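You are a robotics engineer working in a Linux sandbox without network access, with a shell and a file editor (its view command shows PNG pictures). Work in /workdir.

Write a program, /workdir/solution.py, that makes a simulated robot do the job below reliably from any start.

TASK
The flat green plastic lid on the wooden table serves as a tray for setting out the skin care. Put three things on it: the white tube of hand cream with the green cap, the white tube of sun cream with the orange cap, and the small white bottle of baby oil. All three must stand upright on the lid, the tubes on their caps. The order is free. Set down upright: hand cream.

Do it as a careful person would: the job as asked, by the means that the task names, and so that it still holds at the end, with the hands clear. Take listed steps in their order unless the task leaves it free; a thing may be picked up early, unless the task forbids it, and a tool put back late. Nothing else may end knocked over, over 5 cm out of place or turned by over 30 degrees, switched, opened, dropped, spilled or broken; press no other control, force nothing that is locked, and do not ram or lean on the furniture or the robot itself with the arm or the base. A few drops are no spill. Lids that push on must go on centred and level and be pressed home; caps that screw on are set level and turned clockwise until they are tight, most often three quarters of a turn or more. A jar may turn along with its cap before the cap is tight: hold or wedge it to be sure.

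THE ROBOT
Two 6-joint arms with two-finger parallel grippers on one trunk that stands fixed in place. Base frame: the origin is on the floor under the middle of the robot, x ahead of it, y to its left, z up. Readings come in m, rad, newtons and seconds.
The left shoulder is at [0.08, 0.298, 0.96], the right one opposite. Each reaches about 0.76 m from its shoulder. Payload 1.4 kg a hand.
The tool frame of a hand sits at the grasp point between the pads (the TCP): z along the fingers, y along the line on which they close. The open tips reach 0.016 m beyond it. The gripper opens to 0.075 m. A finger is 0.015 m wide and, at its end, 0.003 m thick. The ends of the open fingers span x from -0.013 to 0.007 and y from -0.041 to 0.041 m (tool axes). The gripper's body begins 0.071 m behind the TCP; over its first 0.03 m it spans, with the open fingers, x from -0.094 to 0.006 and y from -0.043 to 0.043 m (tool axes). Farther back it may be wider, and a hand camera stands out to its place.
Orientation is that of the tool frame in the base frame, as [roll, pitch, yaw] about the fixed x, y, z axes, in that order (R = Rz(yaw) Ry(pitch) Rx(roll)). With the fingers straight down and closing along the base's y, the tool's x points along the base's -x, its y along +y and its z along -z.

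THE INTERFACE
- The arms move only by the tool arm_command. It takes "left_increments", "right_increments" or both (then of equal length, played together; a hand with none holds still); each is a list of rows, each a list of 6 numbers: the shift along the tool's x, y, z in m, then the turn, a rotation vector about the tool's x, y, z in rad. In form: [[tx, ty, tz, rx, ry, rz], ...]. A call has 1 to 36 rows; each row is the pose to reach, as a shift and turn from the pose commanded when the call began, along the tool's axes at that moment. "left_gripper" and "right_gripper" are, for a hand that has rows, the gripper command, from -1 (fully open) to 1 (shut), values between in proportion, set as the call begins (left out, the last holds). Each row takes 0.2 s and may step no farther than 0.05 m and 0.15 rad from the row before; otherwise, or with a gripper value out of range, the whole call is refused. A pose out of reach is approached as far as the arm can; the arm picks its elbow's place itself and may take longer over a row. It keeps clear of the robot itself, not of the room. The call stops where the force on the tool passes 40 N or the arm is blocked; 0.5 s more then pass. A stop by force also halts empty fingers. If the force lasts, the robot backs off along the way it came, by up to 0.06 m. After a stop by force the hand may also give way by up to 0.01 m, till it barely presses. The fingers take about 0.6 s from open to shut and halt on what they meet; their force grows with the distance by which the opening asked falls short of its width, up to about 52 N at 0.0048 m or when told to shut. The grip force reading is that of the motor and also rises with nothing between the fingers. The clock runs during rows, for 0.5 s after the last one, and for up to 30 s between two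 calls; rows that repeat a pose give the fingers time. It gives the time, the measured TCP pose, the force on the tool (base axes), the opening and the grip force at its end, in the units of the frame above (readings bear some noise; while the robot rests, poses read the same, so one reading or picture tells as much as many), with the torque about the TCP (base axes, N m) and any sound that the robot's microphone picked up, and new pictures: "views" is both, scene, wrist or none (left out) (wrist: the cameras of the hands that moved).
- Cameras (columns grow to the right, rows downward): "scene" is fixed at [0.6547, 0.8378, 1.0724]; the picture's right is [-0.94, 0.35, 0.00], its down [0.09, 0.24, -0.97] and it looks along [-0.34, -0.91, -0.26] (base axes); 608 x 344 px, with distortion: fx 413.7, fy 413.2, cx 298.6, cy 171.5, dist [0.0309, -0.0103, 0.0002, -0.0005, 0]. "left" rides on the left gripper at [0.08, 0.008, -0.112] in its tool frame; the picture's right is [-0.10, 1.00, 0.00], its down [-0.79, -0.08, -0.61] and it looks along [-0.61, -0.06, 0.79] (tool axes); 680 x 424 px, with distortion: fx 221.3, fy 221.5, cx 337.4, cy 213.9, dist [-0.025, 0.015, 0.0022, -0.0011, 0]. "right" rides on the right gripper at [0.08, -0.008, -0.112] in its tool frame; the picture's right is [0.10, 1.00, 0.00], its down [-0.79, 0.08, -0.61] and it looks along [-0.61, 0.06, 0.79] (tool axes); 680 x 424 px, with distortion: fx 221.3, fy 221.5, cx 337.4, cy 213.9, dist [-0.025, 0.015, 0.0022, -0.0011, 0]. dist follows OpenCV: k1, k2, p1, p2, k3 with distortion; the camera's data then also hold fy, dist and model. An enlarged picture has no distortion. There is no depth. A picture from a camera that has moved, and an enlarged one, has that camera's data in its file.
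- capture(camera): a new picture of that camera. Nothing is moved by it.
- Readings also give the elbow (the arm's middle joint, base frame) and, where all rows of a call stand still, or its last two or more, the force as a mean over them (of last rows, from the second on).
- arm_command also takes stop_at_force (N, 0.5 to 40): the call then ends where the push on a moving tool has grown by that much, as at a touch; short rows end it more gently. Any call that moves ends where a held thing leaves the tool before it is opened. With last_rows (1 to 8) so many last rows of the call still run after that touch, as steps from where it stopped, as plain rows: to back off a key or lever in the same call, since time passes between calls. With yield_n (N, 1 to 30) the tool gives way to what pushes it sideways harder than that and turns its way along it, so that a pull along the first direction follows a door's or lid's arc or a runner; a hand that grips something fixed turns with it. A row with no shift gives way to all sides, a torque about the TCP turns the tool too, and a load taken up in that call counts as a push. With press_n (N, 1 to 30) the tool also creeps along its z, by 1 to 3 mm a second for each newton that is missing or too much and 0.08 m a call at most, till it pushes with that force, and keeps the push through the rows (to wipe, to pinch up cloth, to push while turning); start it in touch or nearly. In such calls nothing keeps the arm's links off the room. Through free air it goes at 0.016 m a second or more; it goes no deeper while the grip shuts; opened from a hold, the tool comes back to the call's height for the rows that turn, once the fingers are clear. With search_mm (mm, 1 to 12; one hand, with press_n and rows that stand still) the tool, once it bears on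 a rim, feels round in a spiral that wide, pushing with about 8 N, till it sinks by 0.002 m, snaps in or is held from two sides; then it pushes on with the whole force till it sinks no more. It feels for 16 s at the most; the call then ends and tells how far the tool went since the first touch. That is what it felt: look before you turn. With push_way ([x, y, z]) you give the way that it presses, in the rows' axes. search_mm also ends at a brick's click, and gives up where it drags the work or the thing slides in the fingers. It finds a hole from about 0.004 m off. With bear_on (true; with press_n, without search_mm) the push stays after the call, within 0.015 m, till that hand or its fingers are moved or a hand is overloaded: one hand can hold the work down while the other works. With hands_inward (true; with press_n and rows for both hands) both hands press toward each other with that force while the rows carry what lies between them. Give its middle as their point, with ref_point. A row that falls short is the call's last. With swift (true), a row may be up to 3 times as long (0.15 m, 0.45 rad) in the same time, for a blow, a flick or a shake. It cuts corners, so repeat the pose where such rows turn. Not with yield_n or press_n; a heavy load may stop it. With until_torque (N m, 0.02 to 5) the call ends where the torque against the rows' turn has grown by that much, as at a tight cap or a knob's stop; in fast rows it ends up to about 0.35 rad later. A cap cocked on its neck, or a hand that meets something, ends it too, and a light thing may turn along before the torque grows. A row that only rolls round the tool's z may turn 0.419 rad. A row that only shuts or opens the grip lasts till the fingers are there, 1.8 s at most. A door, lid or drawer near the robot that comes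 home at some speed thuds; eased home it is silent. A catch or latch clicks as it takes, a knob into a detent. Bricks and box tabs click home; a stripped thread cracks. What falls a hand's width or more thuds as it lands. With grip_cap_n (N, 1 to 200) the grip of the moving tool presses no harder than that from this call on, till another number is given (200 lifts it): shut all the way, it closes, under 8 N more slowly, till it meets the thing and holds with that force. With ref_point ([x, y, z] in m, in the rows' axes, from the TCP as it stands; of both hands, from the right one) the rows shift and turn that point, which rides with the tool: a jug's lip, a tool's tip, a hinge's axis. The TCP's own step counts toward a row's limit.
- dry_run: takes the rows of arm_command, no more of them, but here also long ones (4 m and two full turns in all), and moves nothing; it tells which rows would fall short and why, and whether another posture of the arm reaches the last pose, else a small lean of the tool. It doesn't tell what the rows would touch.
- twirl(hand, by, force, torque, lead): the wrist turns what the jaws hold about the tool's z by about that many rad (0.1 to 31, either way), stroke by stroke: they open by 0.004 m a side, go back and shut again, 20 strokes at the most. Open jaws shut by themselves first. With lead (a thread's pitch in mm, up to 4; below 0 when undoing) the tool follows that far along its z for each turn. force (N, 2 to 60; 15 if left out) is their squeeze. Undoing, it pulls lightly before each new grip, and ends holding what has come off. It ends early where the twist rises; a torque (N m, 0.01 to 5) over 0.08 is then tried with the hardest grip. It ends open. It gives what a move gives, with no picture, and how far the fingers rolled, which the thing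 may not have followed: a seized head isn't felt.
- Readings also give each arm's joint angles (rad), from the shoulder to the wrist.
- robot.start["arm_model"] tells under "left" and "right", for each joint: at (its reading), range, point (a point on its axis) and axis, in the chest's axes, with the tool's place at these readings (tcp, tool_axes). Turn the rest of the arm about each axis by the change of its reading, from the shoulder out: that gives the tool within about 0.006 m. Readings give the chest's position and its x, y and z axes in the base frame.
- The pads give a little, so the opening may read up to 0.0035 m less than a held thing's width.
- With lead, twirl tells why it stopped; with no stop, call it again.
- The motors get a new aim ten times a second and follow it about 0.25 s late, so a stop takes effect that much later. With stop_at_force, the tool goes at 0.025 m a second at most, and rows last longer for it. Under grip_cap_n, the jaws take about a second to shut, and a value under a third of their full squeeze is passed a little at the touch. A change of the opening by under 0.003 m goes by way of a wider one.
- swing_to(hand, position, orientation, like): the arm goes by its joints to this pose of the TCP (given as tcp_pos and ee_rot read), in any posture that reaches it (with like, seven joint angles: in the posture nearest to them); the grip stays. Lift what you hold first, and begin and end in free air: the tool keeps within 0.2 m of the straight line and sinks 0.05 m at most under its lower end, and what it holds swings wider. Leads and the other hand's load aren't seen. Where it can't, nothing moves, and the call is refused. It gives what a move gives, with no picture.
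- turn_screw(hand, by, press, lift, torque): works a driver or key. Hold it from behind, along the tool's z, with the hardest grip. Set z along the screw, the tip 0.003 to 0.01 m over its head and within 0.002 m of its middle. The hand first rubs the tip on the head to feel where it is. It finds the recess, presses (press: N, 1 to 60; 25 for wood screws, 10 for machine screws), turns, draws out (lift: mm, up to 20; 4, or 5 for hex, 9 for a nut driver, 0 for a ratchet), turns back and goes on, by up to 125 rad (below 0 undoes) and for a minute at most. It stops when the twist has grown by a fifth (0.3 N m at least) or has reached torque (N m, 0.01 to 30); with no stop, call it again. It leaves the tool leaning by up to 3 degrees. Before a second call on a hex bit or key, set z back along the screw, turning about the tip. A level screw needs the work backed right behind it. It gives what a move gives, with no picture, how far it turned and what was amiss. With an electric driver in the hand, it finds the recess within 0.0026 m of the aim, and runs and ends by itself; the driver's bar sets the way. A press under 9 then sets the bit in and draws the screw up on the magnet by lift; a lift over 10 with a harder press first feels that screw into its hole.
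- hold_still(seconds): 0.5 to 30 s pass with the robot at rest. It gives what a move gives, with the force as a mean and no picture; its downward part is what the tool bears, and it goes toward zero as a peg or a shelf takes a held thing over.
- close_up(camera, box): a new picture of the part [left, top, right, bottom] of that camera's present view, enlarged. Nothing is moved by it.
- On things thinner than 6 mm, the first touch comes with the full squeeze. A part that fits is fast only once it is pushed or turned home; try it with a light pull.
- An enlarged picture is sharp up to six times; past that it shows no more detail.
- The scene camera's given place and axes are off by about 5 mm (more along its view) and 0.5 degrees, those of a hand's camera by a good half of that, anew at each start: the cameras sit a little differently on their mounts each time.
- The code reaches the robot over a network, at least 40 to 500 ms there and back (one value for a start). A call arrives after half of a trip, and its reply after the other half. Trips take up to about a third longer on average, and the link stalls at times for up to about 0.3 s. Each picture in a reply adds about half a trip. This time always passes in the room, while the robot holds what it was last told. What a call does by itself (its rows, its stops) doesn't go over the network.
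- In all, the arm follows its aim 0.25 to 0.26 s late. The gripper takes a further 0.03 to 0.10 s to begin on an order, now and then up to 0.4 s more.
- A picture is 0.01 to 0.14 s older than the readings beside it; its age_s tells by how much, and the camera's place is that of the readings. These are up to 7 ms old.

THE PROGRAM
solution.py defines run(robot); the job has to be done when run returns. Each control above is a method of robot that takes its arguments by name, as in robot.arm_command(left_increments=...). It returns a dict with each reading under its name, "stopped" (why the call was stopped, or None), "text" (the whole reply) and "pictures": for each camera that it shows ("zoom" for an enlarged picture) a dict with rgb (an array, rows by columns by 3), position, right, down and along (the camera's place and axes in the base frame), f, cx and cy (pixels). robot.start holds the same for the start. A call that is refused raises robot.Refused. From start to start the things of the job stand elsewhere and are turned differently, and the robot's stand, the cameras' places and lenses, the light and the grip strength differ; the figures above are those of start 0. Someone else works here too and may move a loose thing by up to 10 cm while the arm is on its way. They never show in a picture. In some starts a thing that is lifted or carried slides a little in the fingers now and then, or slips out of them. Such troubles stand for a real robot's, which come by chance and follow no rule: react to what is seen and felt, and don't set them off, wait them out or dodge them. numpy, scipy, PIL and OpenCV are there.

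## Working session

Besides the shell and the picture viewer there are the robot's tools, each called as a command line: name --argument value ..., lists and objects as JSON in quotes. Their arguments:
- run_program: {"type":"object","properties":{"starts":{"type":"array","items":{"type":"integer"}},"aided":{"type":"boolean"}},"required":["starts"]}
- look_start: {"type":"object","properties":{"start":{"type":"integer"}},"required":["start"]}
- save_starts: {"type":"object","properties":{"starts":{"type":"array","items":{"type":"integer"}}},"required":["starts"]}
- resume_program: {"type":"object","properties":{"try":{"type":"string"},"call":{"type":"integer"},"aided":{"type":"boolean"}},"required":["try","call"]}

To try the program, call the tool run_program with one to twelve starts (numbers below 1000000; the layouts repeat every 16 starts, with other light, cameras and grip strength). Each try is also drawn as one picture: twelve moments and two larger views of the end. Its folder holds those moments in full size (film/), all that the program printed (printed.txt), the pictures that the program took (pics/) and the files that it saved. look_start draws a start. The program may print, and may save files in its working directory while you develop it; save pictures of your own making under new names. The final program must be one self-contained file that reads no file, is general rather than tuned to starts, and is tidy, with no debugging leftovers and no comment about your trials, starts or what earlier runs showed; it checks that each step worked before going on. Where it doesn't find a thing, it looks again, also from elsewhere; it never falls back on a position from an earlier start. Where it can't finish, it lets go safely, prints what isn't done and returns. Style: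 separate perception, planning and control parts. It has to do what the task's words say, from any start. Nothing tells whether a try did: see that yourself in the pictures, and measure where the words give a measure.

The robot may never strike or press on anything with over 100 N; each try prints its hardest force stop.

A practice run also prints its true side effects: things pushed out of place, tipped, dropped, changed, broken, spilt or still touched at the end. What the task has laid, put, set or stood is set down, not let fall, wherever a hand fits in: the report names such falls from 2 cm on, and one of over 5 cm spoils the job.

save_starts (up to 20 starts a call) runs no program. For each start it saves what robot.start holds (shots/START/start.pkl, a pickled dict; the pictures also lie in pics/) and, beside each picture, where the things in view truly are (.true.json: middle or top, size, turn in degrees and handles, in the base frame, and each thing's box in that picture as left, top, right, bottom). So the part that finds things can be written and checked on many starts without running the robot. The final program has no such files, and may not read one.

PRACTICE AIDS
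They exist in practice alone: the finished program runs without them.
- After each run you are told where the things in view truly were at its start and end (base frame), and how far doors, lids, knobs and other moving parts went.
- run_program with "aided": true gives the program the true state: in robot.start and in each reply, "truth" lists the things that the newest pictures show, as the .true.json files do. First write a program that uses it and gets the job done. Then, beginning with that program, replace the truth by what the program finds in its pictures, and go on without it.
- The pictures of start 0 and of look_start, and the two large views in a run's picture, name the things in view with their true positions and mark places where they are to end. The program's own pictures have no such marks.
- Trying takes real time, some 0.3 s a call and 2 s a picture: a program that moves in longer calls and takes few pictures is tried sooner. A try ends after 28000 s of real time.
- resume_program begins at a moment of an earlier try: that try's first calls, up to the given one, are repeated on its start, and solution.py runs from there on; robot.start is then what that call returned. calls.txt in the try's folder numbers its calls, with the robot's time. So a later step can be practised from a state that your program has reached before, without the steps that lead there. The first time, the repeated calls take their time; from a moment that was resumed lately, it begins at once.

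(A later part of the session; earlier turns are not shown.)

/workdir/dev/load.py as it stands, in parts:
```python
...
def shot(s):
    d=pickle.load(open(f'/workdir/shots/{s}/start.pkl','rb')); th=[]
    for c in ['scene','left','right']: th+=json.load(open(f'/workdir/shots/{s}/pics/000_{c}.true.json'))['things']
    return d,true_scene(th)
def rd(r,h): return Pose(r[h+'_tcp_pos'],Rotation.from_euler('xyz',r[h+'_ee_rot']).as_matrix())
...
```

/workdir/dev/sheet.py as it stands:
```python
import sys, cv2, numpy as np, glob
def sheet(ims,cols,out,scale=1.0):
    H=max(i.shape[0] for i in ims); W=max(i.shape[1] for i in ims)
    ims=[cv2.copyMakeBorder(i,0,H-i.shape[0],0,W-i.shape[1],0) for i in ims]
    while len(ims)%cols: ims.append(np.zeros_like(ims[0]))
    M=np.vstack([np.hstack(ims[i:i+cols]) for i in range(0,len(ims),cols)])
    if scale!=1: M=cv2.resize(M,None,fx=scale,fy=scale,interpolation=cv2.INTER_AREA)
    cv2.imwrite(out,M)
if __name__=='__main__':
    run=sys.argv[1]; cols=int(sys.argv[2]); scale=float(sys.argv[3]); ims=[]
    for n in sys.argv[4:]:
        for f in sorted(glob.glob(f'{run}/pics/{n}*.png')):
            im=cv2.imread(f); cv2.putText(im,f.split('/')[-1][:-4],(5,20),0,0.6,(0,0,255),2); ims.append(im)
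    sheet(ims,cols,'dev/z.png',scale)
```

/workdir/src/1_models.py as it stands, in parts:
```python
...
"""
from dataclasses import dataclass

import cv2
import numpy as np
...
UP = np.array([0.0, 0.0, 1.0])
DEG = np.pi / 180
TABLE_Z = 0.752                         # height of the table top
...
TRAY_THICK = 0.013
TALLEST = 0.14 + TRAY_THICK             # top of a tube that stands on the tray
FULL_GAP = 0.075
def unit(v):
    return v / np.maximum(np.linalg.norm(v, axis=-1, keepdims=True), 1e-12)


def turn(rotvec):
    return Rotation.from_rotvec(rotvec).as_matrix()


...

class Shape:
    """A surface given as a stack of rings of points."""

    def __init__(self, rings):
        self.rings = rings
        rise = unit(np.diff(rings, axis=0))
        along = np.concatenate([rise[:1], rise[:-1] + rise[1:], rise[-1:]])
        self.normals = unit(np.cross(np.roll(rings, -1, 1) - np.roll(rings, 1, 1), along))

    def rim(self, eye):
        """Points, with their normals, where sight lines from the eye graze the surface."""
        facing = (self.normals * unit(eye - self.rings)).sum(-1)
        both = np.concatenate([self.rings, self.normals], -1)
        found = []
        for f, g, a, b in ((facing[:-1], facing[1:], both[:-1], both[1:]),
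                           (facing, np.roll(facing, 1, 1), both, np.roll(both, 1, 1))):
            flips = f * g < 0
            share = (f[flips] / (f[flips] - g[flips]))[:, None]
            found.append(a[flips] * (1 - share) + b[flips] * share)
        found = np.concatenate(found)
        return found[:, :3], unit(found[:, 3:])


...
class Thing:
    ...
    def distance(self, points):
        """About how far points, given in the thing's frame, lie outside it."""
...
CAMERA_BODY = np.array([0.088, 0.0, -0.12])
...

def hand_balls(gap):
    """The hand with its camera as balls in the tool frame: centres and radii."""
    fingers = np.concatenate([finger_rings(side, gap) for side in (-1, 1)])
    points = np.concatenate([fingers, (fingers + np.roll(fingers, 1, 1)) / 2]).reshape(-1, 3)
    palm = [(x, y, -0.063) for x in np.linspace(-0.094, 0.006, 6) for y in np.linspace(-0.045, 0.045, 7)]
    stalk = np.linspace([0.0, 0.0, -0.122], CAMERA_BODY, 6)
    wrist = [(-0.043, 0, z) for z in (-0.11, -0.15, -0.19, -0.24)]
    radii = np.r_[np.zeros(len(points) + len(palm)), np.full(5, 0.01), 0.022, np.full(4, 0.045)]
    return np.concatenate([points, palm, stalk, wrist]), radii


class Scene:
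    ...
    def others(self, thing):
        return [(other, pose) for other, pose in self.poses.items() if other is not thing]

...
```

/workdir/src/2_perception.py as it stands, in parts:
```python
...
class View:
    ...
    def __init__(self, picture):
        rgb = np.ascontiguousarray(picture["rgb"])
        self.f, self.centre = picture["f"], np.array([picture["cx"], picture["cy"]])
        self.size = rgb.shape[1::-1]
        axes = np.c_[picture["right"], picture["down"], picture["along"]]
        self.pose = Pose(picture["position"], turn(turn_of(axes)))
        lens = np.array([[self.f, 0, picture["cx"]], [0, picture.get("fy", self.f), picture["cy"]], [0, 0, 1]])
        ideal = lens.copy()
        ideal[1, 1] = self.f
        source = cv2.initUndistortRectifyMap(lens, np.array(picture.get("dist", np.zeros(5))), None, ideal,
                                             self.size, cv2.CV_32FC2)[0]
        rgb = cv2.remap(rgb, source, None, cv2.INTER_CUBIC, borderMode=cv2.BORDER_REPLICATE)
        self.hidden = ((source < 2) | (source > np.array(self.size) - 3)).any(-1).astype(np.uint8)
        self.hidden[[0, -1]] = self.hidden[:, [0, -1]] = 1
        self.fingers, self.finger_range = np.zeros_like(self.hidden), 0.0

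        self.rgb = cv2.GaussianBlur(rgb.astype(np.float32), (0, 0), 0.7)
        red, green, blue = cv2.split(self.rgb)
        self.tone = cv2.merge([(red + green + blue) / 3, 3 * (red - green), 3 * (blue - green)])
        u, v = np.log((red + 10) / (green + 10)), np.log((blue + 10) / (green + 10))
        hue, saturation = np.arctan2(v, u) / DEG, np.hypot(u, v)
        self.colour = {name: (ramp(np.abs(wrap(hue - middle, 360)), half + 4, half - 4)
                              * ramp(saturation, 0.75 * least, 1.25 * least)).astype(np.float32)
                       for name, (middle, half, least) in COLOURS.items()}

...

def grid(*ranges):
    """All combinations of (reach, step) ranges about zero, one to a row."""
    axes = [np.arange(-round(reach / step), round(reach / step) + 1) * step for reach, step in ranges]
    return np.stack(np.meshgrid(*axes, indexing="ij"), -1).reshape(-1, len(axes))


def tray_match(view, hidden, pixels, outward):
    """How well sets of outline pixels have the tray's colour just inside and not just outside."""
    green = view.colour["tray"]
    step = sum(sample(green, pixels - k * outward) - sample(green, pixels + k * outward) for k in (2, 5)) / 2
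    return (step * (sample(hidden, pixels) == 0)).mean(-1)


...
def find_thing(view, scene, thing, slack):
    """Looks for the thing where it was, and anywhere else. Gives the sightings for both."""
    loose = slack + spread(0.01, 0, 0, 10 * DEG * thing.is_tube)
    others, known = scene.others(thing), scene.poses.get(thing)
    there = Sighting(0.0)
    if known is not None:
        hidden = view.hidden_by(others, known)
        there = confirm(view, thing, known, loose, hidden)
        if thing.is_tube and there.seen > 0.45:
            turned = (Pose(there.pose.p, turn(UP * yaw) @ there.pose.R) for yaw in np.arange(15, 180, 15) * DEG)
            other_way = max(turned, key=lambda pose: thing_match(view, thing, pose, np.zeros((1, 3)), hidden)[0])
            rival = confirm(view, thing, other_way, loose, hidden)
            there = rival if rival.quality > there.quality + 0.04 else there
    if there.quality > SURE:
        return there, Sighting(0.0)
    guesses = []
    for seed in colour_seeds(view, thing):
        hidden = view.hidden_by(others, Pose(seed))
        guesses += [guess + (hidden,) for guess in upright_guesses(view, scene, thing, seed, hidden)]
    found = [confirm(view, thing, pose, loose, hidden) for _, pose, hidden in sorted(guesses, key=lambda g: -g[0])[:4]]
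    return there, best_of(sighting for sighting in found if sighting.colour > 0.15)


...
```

```bash
cd /workdir && python3 - <<'EOF'
p='src/1_models.py'; s=open(p).read()
i=s.index('def turn(rotvec)'); j=s.index('class Shape:')
s=s[:i]+'''def dot(a, b):
    return (a * b).sum(-1)


def turn(rotvec):
    return Rotation.from_rotvec(np.reshape(rotvec, (-1, 3))).as_matrix().reshape(np.shape(rotvec) + (3,))


def turn_of(matrix):
    return cv2.Rodrigues(np.ascontiguousarray(matrix, float))[0][:, 0]


def turned(R, v):
    return (R @ v[..., None])[..., 0]


def wrap(angle, period=2 * np.pi):
    return (angle + period / 2) % period - period / 2


def heading(v):
    return np.arctan2(v[..., 1], v[..., 0])


def along(way, amounts):
    return np.asarray(amounts)[..., None] * way


def level_way(angle):
    return np.stack([np.cos(angle), np.sin(angle), np.zeros_like(angle)], -1)


def ramp(x, low, high):
    return np.clip((x - low) / (high - low), 0, 1)


def combinations(*ranges):
    return np.stack(np.meshgrid(*ranges, indexing="ij"), -1).reshape(-1, len(ranges))


def grid(*ranges):
    """All combinations of (reach, step) ranges about zero, one to a row."""
    return combinations(*(np.arange(-round(reach / step), round(reach / step) + 1) * step for reach, step in ranges))


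class Pose:
    """A place p and axes R, or a stack of them. `a @ b` chains poses or carries points out of the frame a."""

    def __init__(self, p=(0, 0, 0), R=np.eye(3)):
        self.p, self.R = np.asarray(p, float), np.asarray(R, float)

    def __matmul__(self, other):
        if isinstance(other, Pose):
            return Pose(turned(self.R, other.p) + self.p, self.R @ other.R)
        points = np.asarray(other) @ np.swapaxes(self.R, -1, -2)
        return points + (self.p[..., None, :] if np.ndim(other) > 1 else self.p)

    def __getitem__(self, index):
        return Pose(self.p[index], self.R[index])

    def inv(self):
        back = np.swapaxes(self.R, -1, -2)
        return Pose(-turned(back, self.p), back)

    def shifted(self, shift):
        return Pose(self.p + shift, self.R)

    def nudged(self, step):
        """Shifted by step[:3] and turned about its own origin by step[3:]."""
        return Pose(self.p + step[..., :3], turn(step[..., 3:]) @ self.R)

    def minus(self, other):
        return np.concatenate([self.p - other.p, turn_of(self.R @ other.R.T)])

    @property
    def lean(self):
        return np.arccos(np.clip(self.R[2, 2], -1, 1))


def standing(place, yaw=0.0, z=TABLE_Z):
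    return Pose(np.asarray(place)[..., :2] @ np.eye(2, 3) + along(UP, z), turn(along(UP, yaw)))


def tool_axes(azimuth, tilt):
    """Fingers tilted from straight down toward the azimuth, closing along a level line."""
    return turn(along(UP, azimuth)) @ turn(along([0, 1, 0], np.pi - tilt))


'''+s[j:]
s=s.replace('''        along = np.concatenate([rise[:1], rise[:-1] + rise[1:], rise[-1:]])
        self.normals = unit(np.cross(np.roll(rings, -1, 1) - np.roll(rings, 1, 1), along))''','''        rise = np.concatenate([rise[:1], rise[:-1] + rise[1:], rise[-1:]])
        self.normals = unit(np.cross(np.roll(rings, -1, 1) - np.roll(rings, 1, 1), rise))''')
s=s.replace("facing = (self.normals * unit(eye - self.rings)).sum(-1)","facing = dot(self.normals, unit(eye - self.rings))")
s=s.replace("def hand_balls(gap):","@cache\ndef hand_balls(gap):").replace("from dataclasses import dataclass\n","from dataclasses import dataclass\nfrom functools import cache\n")
open(p,'w').write(s)
p='src/2_perception.py'; s=open(p).read()
i=s.index('def grid('); j=s.index('def tray_match(')
s=s[:i]+s[j:]
s=s.replace("Pose(picture[\"position\"], turn(turn_of(axes)))","Pose(picture[\"position\"], Rotation.from_matrix(axes).as_matrix())")
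s=s.replace('''                turned = (Pose''','XX').replace("            turned = (Pose(there.pose.p","            rivals = (Pose(there.pose.p").replace("other_way = max(turned,","other_way = max(rivals,")
open(p,'w').write(s)
EOF
cat > src/3_planning.py <<'EOF'


# ======================================================================================
# Planning
# ======================================================================================

JOINTS = [0, 1, 3, 4, 5, 6]             # those of the seven readings that move
TILTS = np.arange(30, 56, 5) * DEG      # of the fingers from straight down; more tilt reaches farther
LEAST_ROOM, AMPLE_ROOM = 0.008, 0.035
CARRY_Z = TABLE_Z + TRAY_THICK + 0.025  # of a carried thing's foot
FREE_Z = TABLE_Z + TALLEST + 0.03       # above this the hand is clear of all things
SLOT_PITCH = 0.105                      # between the things in their row on the tray
WAYS_OUT = ((0.05, 0.05), (0.02, 0.065), (0.065, 0.015), (0.0, 0.07))   # back and up from a thing, the best first


def angle_about(axis, a, b):
    return np.arctan2(dot(axis, np.cross(a, b)), dot(a, b) - dot(a, axis) * dot(b, axis))


class Arm:
    """The kinematics of one arm. `error` leads from the tool's pose as read to its true one."""

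    def __init__(self, start, side):
        model, chest = start["arm_model"][side], start["chest position"]
        self.side, self.error = side, Pose()
        self.zero, self.limits = np.array(model["at"])[JOINTS], np.array(model["range"])[JOINTS]
        self.points, self.axes = np.array(model["point"])[JOINTS] + chest, unit(np.array(model["axis"])[JOINTS])
        self.tool = Pose(np.add(model["tcp"], chest), Rotation.from_matrix(model["tool_axes"]).as_matrix().T)
        self.wrist = self.points[5] + self.axes[5] * dot(self.axes[5], self.points[4] - self.points[5])
        self.upper, self.fore = np.diff(self.points[1:4], axis=0)
        self.lengths = np.linalg.norm([self.upper, self.fore], axis=1)

    def about(self, joint, angle):
        R = turn(along(self.axes[joint], angle))
        return Pose(self.points[joint] - R @ self.points[joint], R)

    def tool_at(self, joints):
        pose = self.tool
        for joint in reversed(range(6)):
            pose = self.about(joint, joints[joint] - self.zero[joint]) @ pose
        return pose

    def solve(self, reading):
        """The joint angles for poses as read, and how much farther the arm could stretch there."""
        swing_axis, pitch_axis, _, _, bend_axis, roll_axis = self.axes
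        motion = reading @ self.tool.inv()
        swing = angle_about(swing_axis, self.wrist - self.points[0], motion @ self.wrist - self.points[0])
        motion = self.about(0, -swing) @ motion
        pitch = angle_about(pitch_axis, bend_axis, np.cross(pitch_axis, motion.R @ roll_axis))
        rest = self.about(3, -pitch).R @ motion.R
        bend = angle_about(bend_axis, roll_axis, rest @ roll_axis)
        roll = angle_about(roll_axis, bend_axis, self.about(4, -bend).R @ rest @ bend_axis)
        span = motion @ self.wrist + self.about(3, pitch).R @ (self.points[3] - self.wrist) - self.points[1]
        fold = (dot(span, span) - dot(self.lengths, self.lengths)) / (2 * self.lengths.prod())
        elbow = np.arccos(np.clip(fold, -1, 1)) - angle_about(pitch_axis, self.upper, self.fore)
        shoulder = angle_about(pitch_axis, self.upper + self.about(2, elbow).R @ self.fore, span)
        joints = self.zero + np.stack([swing, shoulder, elbow, wrap(pitch - shoulder - elbow), bend, roll], -1)
        return joints, self.lengths.sum() - np.linalg.norm(span, axis=-1)

    def strain(self, poses):
        """A cost that grows toward the edge of the arm's reach, and is infinite beyond it."""
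        reading = poses @ self.error.inv()
        joints, stretch = self.solve(reading)
        play = np.minimum(joints - self.limits[:, 0], self.limits[:, 1] - joints).min(-1)
        x, y, z = np.moveaxis(reading @ CAMERA_BODY, -1, 0)
        meets_body = (x < 0.205) & (z < 0.89) | (np.hypot(x - 0.07, np.abs(y) - 0.3) < 0.115) & (z < 1.05)
        return np.where(meets_body | (stretch < 0.008) | (play < 0.04), np.inf,
                        ramp(stretch, 0.04, 0.008) ** 2 + ramp(play, 0.2, 0.04) ** 2)

    def bearing(self, place):
        return heading(place - self.points[0])


def stacked(poses):
    return Pose([pose.p for pose in poses], [pose.R for pose in poses])


def swept(path):
    """The stack of poses at short steps along a path."""
    legs = [stacked(path[:1])]
    for a, b in zip(path, path[1:]):
        step = b.minus(a)
        count = int((np.linalg.norm(step[:3]) + 0.15 * np.linalg.norm(step[3:])) / 0.02) + 1
        legs.append(a.nudged(along(step, np.arange(1, count + 1) / count)))
    return Pose(np.concatenate([leg.p for leg in legs]), np.concatenate([leg.R for leg in legs]))


def room(placed, poses, balls):
    """The least distance between the placed things and balls that ride on the poses."""
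    points = poses @ balls[0]
    x, y, z = np.moveaxis(points, -1, 0)
    lamp = np.max([x - 0.4, 0.51 - np.abs(y), z - 0.87], axis=0)    # may be clamped to a near corner of the table
    return (np.min([lamp] + [thing.distance(pose.inv() @ points) for thing, pose in placed], axis=0) - balls[1]).min()


def crowding(distance):
    return 3 * ramp(distance, AMPLE_ROOM, LEAST_ROOM) ** 2 if distance > LEAST_ROOM else np.inf


def raised(hand):
    """The same pose, lifted if need be to where the hand is above all things."""
    centres, radii = hand_balls(FULL_GAP)
    return hand.shifted(UP * max(0.0, FREE_Z - ((hand @ centres)[:, 2] - radii).min()))


def azimuth_of(hand):
    return heading(hand.R[..., 1]) - np.pi / 2


def cheapest(costs, further, bound=np.inf):
    """The best option below the bound, as (cost, outcome). further(index, bound) gives an added cost and the outcome."""
    best = (np.inf, None)
    for index in np.argsort(costs):
        if costs[index] + 0.05 >= bound:
            break
        added, outcome = further(index, bound - costs[index])
        if costs[index] + added < bound:
            bound = costs[index] + added
            best = (bound, outcome)
    return best


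@dataclass
class Grasp:
    thing: Thing
    arm: Arm
    hold: Pose          # the hand in the thing's frame
    gap: float          # of the open fingers
    way_out: tuple = None

    def path(self, pose):
        """For the thing at that pose: the hand at the thing, just clear of it, and above it."""
        return exit_path(pose @ self.hold, self.way_out)


def exit_path(hand, way_out):
    back, up = way_out[0] * level_way(azimuth_of(hand) + np.pi), way_out[1] * UP
    return [hand, hand.shifted(back + up), raised(hand.shifted(1.3 * back + up))]


def plan_exit(scene, grasp, pose, bound=np.inf):
    """The best way for the open hand to leave the thing at that pose, or to come to it: (cost, way out)."""
    def further(index, _):
        poses, balls = swept(exit_path(pose @ grasp.hold, WAYS_OUT[index])), hand_balls(grasp.gap)
        cost = crowding(room(scene.others(grasp.thing), poses, balls))
        if cost < np.inf:
            cost += crowding(3 * room([(grasp.thing, pose)], poses, balls)) / 3 + grasp.arm.strain(poses).max() / 4
        return cost, WAYS_OUT[index]

    return cheapest(0.2 * np.arange(len(WAYS_OUT)), further, bound)


def slot_of(scene, thing):
    """Where along the tray the thing belongs: they keep the order in which they are lined up."""
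    lengthwise = {other: (scene.tray.inv() @ pose.p)[1] for other, pose in scene.poses.items()}
    return SLOT_PITCH * sum(np.sign(lengthwise[thing] - y) for y in lengthwise.values()) / 2


def spot_options(scene, grasp, slot):
    """Poses for the thing on the tray, with their costs for untidiness and for the arm's strain."""
    x, y, aside = grid((0.069, 0.023), (SLOT_PITCH, SLOT_PITCH / 5), (40 * DEG, 20 * DEG)).T
    places = scene.tray @ np.c_[x, y, np.full(len(x), TRAY_THICK)]
    spots = standing(places, grasp.arm.bearing(places) + aside - azimuth_of(grasp.hold), places[:, 2])
    costs = 12 * np.abs(y - slot) + 4 * np.abs(x) + ramp(np.abs(x), 0.05, 0.1) + 0.5 * aside ** 2
    return costs + grasp.arm.strain(spots @ grasp.hold), spots


def plan_spot(scene, grasp, options, bound=np.inf):
    """The best of these poses on the tray: (cost, pose)."""
    costs, spots = options

    def further(index, bound):
        cost = crowding(room(scene.others(grasp.thing), spots[index], (grasp.thing.skin, 0.012)))
        return cost + (plan_exit(scene, grasp, spots[index], bound - cost)[0] if cost < bound else 0), spots[index]

    return cheapest(costs, further, bound)


def loaded_balls(grasp):
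    centres, radii = hand_balls(grasp.gap - 0.025)
    skin = grasp.hold.inv() @ grasp.thing.skin
    return np.concatenate([centres, skin]), np.r_[radii, np.zeros(len(skin))]


def plan_carry(scene, grasp, pose, spot, bound=np.inf):
    """The hand's path that takes the thing from its pose to above the spot, round or else over the others."""
    first, last = (standing(end.p, heading(end.R[:, 0]), CARRY_Z) @ grasp.hold for end in (pose, spot))
    lift, step = UP * (FREE_Z - CARRY_Z), last.minus(first)
    paths = [[first, last], [first, first.shifted(lift), last.shifted(lift), last]]
    costs = [0.0, 4.0]
    for share, way, aside in combinations([0, 0.5, 1], np.arange(8) * np.pi / 4, [0.06, 0.12]):
        corner = first.nudged(share * step).shifted(aside * level_way(way))
        paths.append([first, corner, last])
        costs.append(0.1 + 3 * (np.linalg.norm([first.p, last.p] - corner.p, axis=1).sum() - np.linalg.norm(step[:3])))
    balls = loaded_balls(grasp)

    def further(index, _):
        poses = swept(paths[index])
        cost = crowding(room(scene.others(grasp.thing), poses, balls)) / 2
        return cost + (grasp.arm.strain(poses).max() / 4 if cost < np.inf else 0), paths[index]

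    return cheapest(costs, further, bound)


def upright_grasps(arm, thing, pose):
    """Families of grasps that differ only by azimuth: (costs, hand poses, gap of the open fingers).

    A tube is best taken by its flat faces, onto which the fingers turn it; else by its edges.
    """
    radial, width_way = arm.bearing(pose.p), heading(pose.R[:, 0])
    if thing.is_tube:
        styles = [(0.0, width_way, np.arange(-35, 36, 7), 0.093, 0.06),
                  (1.2, width_way + np.pi / 2, np.arange(-8, 9, 8), 0.08, FULL_GAP)]
    else:
        styles = [(0.0, radial, np.arange(-72, 73, 12), 0.085, FULL_GAP)]
    for base, square, skews, height, gap in styles:
        aside = wrap(square + skews * DEG - radial, np.pi)
        for tilt in TILTS:
            hands = Pose(pose.p + height * UP - 0.004 * level_way(radial + aside), tool_axes(radial + aside, tilt))
            yield base + 0.3 * aside ** 2 + 0.8 * abs(tilt - 35 * DEG) + 0.5 * thing.is_tube * (skews / 25) ** 2, hands, gap


def plan_grasp(scene, things, arms, possible):
    """The grasp that makes the easiest next move of one of the things onto the tray, or None.

    `arms` gives each arm's present pose; possible(grasp) has the last word on whether the arm can do it.
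    """
    costs, options = [], []
    for thing in things:
        pose = scene.poses[thing]
        for arm, now in arms.items():
            for own, hands, gap in upright_grasps(arm, thing, pose):
                own = own + arm.strain(hands) + np.minimum(3 * np.linalg.norm((hands.p - now.p)[:, :2], axis=1), 0.6)
                grasps = {k: Grasp(thing, arm, pose.inv() @ hands[k], gap) for k in np.flatnonzero(own < np.inf)}
                if grasps:
                    model = next(iter(grasps.values()))
                    family = (model, spot_options(scene, model, slot_of(scene, thing)))
                    costs += [own[k] + family[1][0].min() for k in grasps]
                    options += [(grasp, family) for grasp in grasps.values()]
    best_spots = {}

    def further(index, bound):
        grasp, (model, spots) = options[index]
        pose = scene.poses[grasp.thing]
        cost, grasp.way_out = plan_exit(scene, grasp, pose, bound)
        if cost < bound:
            if id(model) not in best_spots:
                best_spots[id(model)] = plan_spot(scene, model, spots, spots[0].min() + bound)
            spot_cost, spot = best_spots[id(model)]
            cost += spot_cost - spots[0].min()
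        if cost < bound:
            cost += plan_carry(scene, grasp, pose, spot @ model.hold @ grasp.hold.inv(), bound - cost)[0]
        return (cost if cost >= bound or possible(grasp) else np.inf), grasp

    return cheapest(costs, further)[1]


def lookout(arm, target, shift):
    """A pose high above the table from which the hand's camera sees the target beside the fingers."""
    place = np.array([0.33, arm.points[0, 1] * 0.65, 1.1]) + shift
    offset = target - place
    azimuth = np.clip(heading(offset + [0.12, 0, 0]), -50 * DEG, 50 * DEG)
    tilt = np.clip(72 * DEG - np.arctan2(0.07 - offset[2], np.linalg.norm(offset[:2]) + 0.11), 10 * DEG, 40 * DEG)
    return Pose(place, tool_axes(azimuth, tilt))


def parking(arm):
    return Pose([0.3, arm.points[0, 1] * 1.35, 1.04], tool_axes(0.0, 10 * DEG))
EOF
cat > dev/t3.py <<'EOF'
exec(open('/workdir/dev/load.py').read())
np.set_printoptions(precision=3)
for s in map(int,sys.argv[1:]):
    d,S=shot(s); arms={Arm(d,h):rd(d,h) for h in ('left','right')}
    todo=list(S.poses); line=f'{s:2d}'; t0=time.time()
    while todo:
        g=plan_grasp(S,todo,arms,lambda g:True)
        if g is None: line+=' NONE'; break
        p=S.poses[g.thing]; c,spot=plan_spot(S,g,spot_options(S,g,slot_of(S,g.thing))); cc,path=plan_carry(S,g,p,spot)
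        H=p@g.hold; xy=(S.tray.inv()@spot.p)[:2]*1000
        line+=f' | {g.thing.name[:4]} {g.arm.side[0]} h{g.hold.p[2]*1000:.0f} t{180-H.lean/DEG:.0f} az{wrap(azimuth_of(H))/DEG:4.0f} sk{wrap(azimuth_of(g.hold),np.pi)/DEG*g.thing.is_tube:4.0f} {g.way_out[0]:.2f} r{room(S.others(g.thing),swept(g.path(p)),hand_balls(g.gap))*1000:3.0f} {xy[0]:3.0f},{xy[1]:4.0f} c{c:.1f} n{len(path)}'
        S.poses[g.thing]=spot; todo.remove(g.thing)
    print(line,f'{time.time()-t0:.1f}s',flush=True)
EOF
timeout 200 python3 dev/t3.py 0 1 2 3 4 5 6 7 8 9 10 11 12 13 14 15
```

```text
 0 | baby l h85 t35 az  35 sk   0 0.05 r 76   0, 105 c0.0 n2 | hand l h93 t35 az -13 sk   0 0.05 r 53   0,-105 c0.0 n2 | sun  l h93 t35 az-109 sk  14 0.05 r133   0, -21 c1.2 n2 1.8s
 1 | baby l h85 t35 az   6 sk  -0 0.05 r 74   0, 105 c0.0 n2 | sun  l h93 t35 az -13 sk   0 0.05 r148 -23,   0 c0.1 n2 | hand l h93 t55 az -32 sk  -7 0.05 r231   0,-105 c0.1 n2 0.7s
 2 | baby l h85 t50 az  -1 sk   0 0.05 r 41   0, 105 c0.0 n2 | sun  l h93 t50 az -62 sk   7 0.05 r137   0,   0 c0.0 n2 | hand l h93 t55 az -46 sk  35 0.05 r151   0,-105 c0.0 n2 0.5s
 3 | baby l h85 t35 az   0 sk   0 0.05 r126   0, 105 c0.1 n2 | hand r h93 t55 az  -8 sk   7 0.05 r130   0,-105 c0.0 n2 | sun  l h93 t40 az  43 sk  -7 0.05 r152 -23,   0 c0.1 n2 0.7s
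 4 | baby l h85 t35 az -50 sk   0 0.05 r 35   0, 105 c0.0 n2 | hand r h93 t40 az  27 sk   0 0.05 r 36   0,-105 c0.0 n2 | sun  l h93 t40 az -98 sk   7 0.05 r122   0, -21 c1.0 n2 1.4s
 5 | hand r h93 t35 az -17 sk   7 0.05 r 29 -23,-105 c0.1 n2 | sun  r h93 t35 az  15 sk   0 0.05 r121 -46,   0 c0.2 n2 | baby l h85 t50 az -38 sk   0 0.05 r173   0, 105 c0.0 n2 0.6s
 6 | baby l h85 t35 az  18 sk  -0 0.05 r 37   0, 105 c0.0 n2 | hand r h93 t55 az  66 sk   0 0.05 r112 -23,-105 c0.1 n2 | sun  l h93 t35 az -97 sk   7 0.05 r 77   0,   0 c0.0 n2 0.6s
 7 | baby l h85 t40 az -49 sk  -0 0.05 r 34   0, 105 c0.0 n2 | sun  r h93 t50 az  33 sk   0 0.05 r 67 -23,   0 c0.1 n2 | hand r h93 t45 az -23 sk   7 0.05 r142   0,-105 c0.0 n2 0.7s
 8 | baby l h85 t45 az -26 sk  -0 0.05 r 33 -23, 105 c0.1 n3 | sun  l h93 t45 az -83 sk   7 0.05 r140 -46,   0 c0.2 n2 | hand l h93 t55 az  -5 sk  -7 0.05 r254 -46,-105 c0.3 n2 1.0s
 9 | hand r h93 t40 az  27 sk   0 0.05 r 88   0,-105 c0.1 n2 | baby l h85 t45 az -36 sk  -0 0.05 r 50   0, 105 c0.0 n2 | sun  r h93 t45 az  64 sk   0 0.05 r182 -23,   0 c0.1 n2 0.6s
10 | baby l h85 t35 az -31 sk  -0 0.05 r 42   0, 105 c0.0 n2 | sun  l h93 t40 az  -5 sk  -7 0.05 r161 -23,   0 c0.1 n2 | hand r h93 t35 az -53 sk   7 0.05 r181   0,-105 c0.0 n2 0.6s
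11 | baby l h85 t45 az -43 sk   0 0.05 r 36 -23, 105 c0.1 n2 | sun  l h93 t50 az  -8 sk  -7 0.05 r185 -46,   0 c0.2 n2 | hand r h93 t55 az -59 sk   7 0.05 r194 -23,-105 c0.1 n2 0.9s
12 | baby l h85 t45 az   0 sk  -0 0.05 r140   0, 105 c0.0 n2 | sun  l h93 t45 az   0 sk  -7 0.05 r 94 -23,   0 c0.1 n2 | hand l h93 t50 az -62 sk   0 0.05 r180 -46,-105 c0.2 n2 0.9s
13 | baby l h85 t40 az -27 sk  -0 0.05 r 37   0, 105 c0.0 n2 | sun  l h93 t40 az -64 sk   0 0.05 r 84 -23,   0 c0.1 n2 | hand l h93 t45 az -38 sk   0 0.05 r225 -46,-105 c0.2 n2 1.0s
14 | baby l h85 t40 az -19 sk   0 0.05 r 51   0, 105 c0.0 n2 | hand r h93 t45 az  -5 sk   0 0.05 r 93   0,-105 c0.0 n2 | sun  r h93 t50 az  49 sk   0 0.05 r166 -23,   0 c0.1 n2 1.1s
15 | baby l h85 t40 az -14 sk  -0 0.05 r 94   0, 105 c0.0 n2 | hand r h93 t55 az  75 sk  -7 0.05 r 47   0,-105 c0.0 n2 | sun  l h93 t40 az  30 sk  -7 0.05 r149 -23,   0 c0.1 n2 1.2s
```

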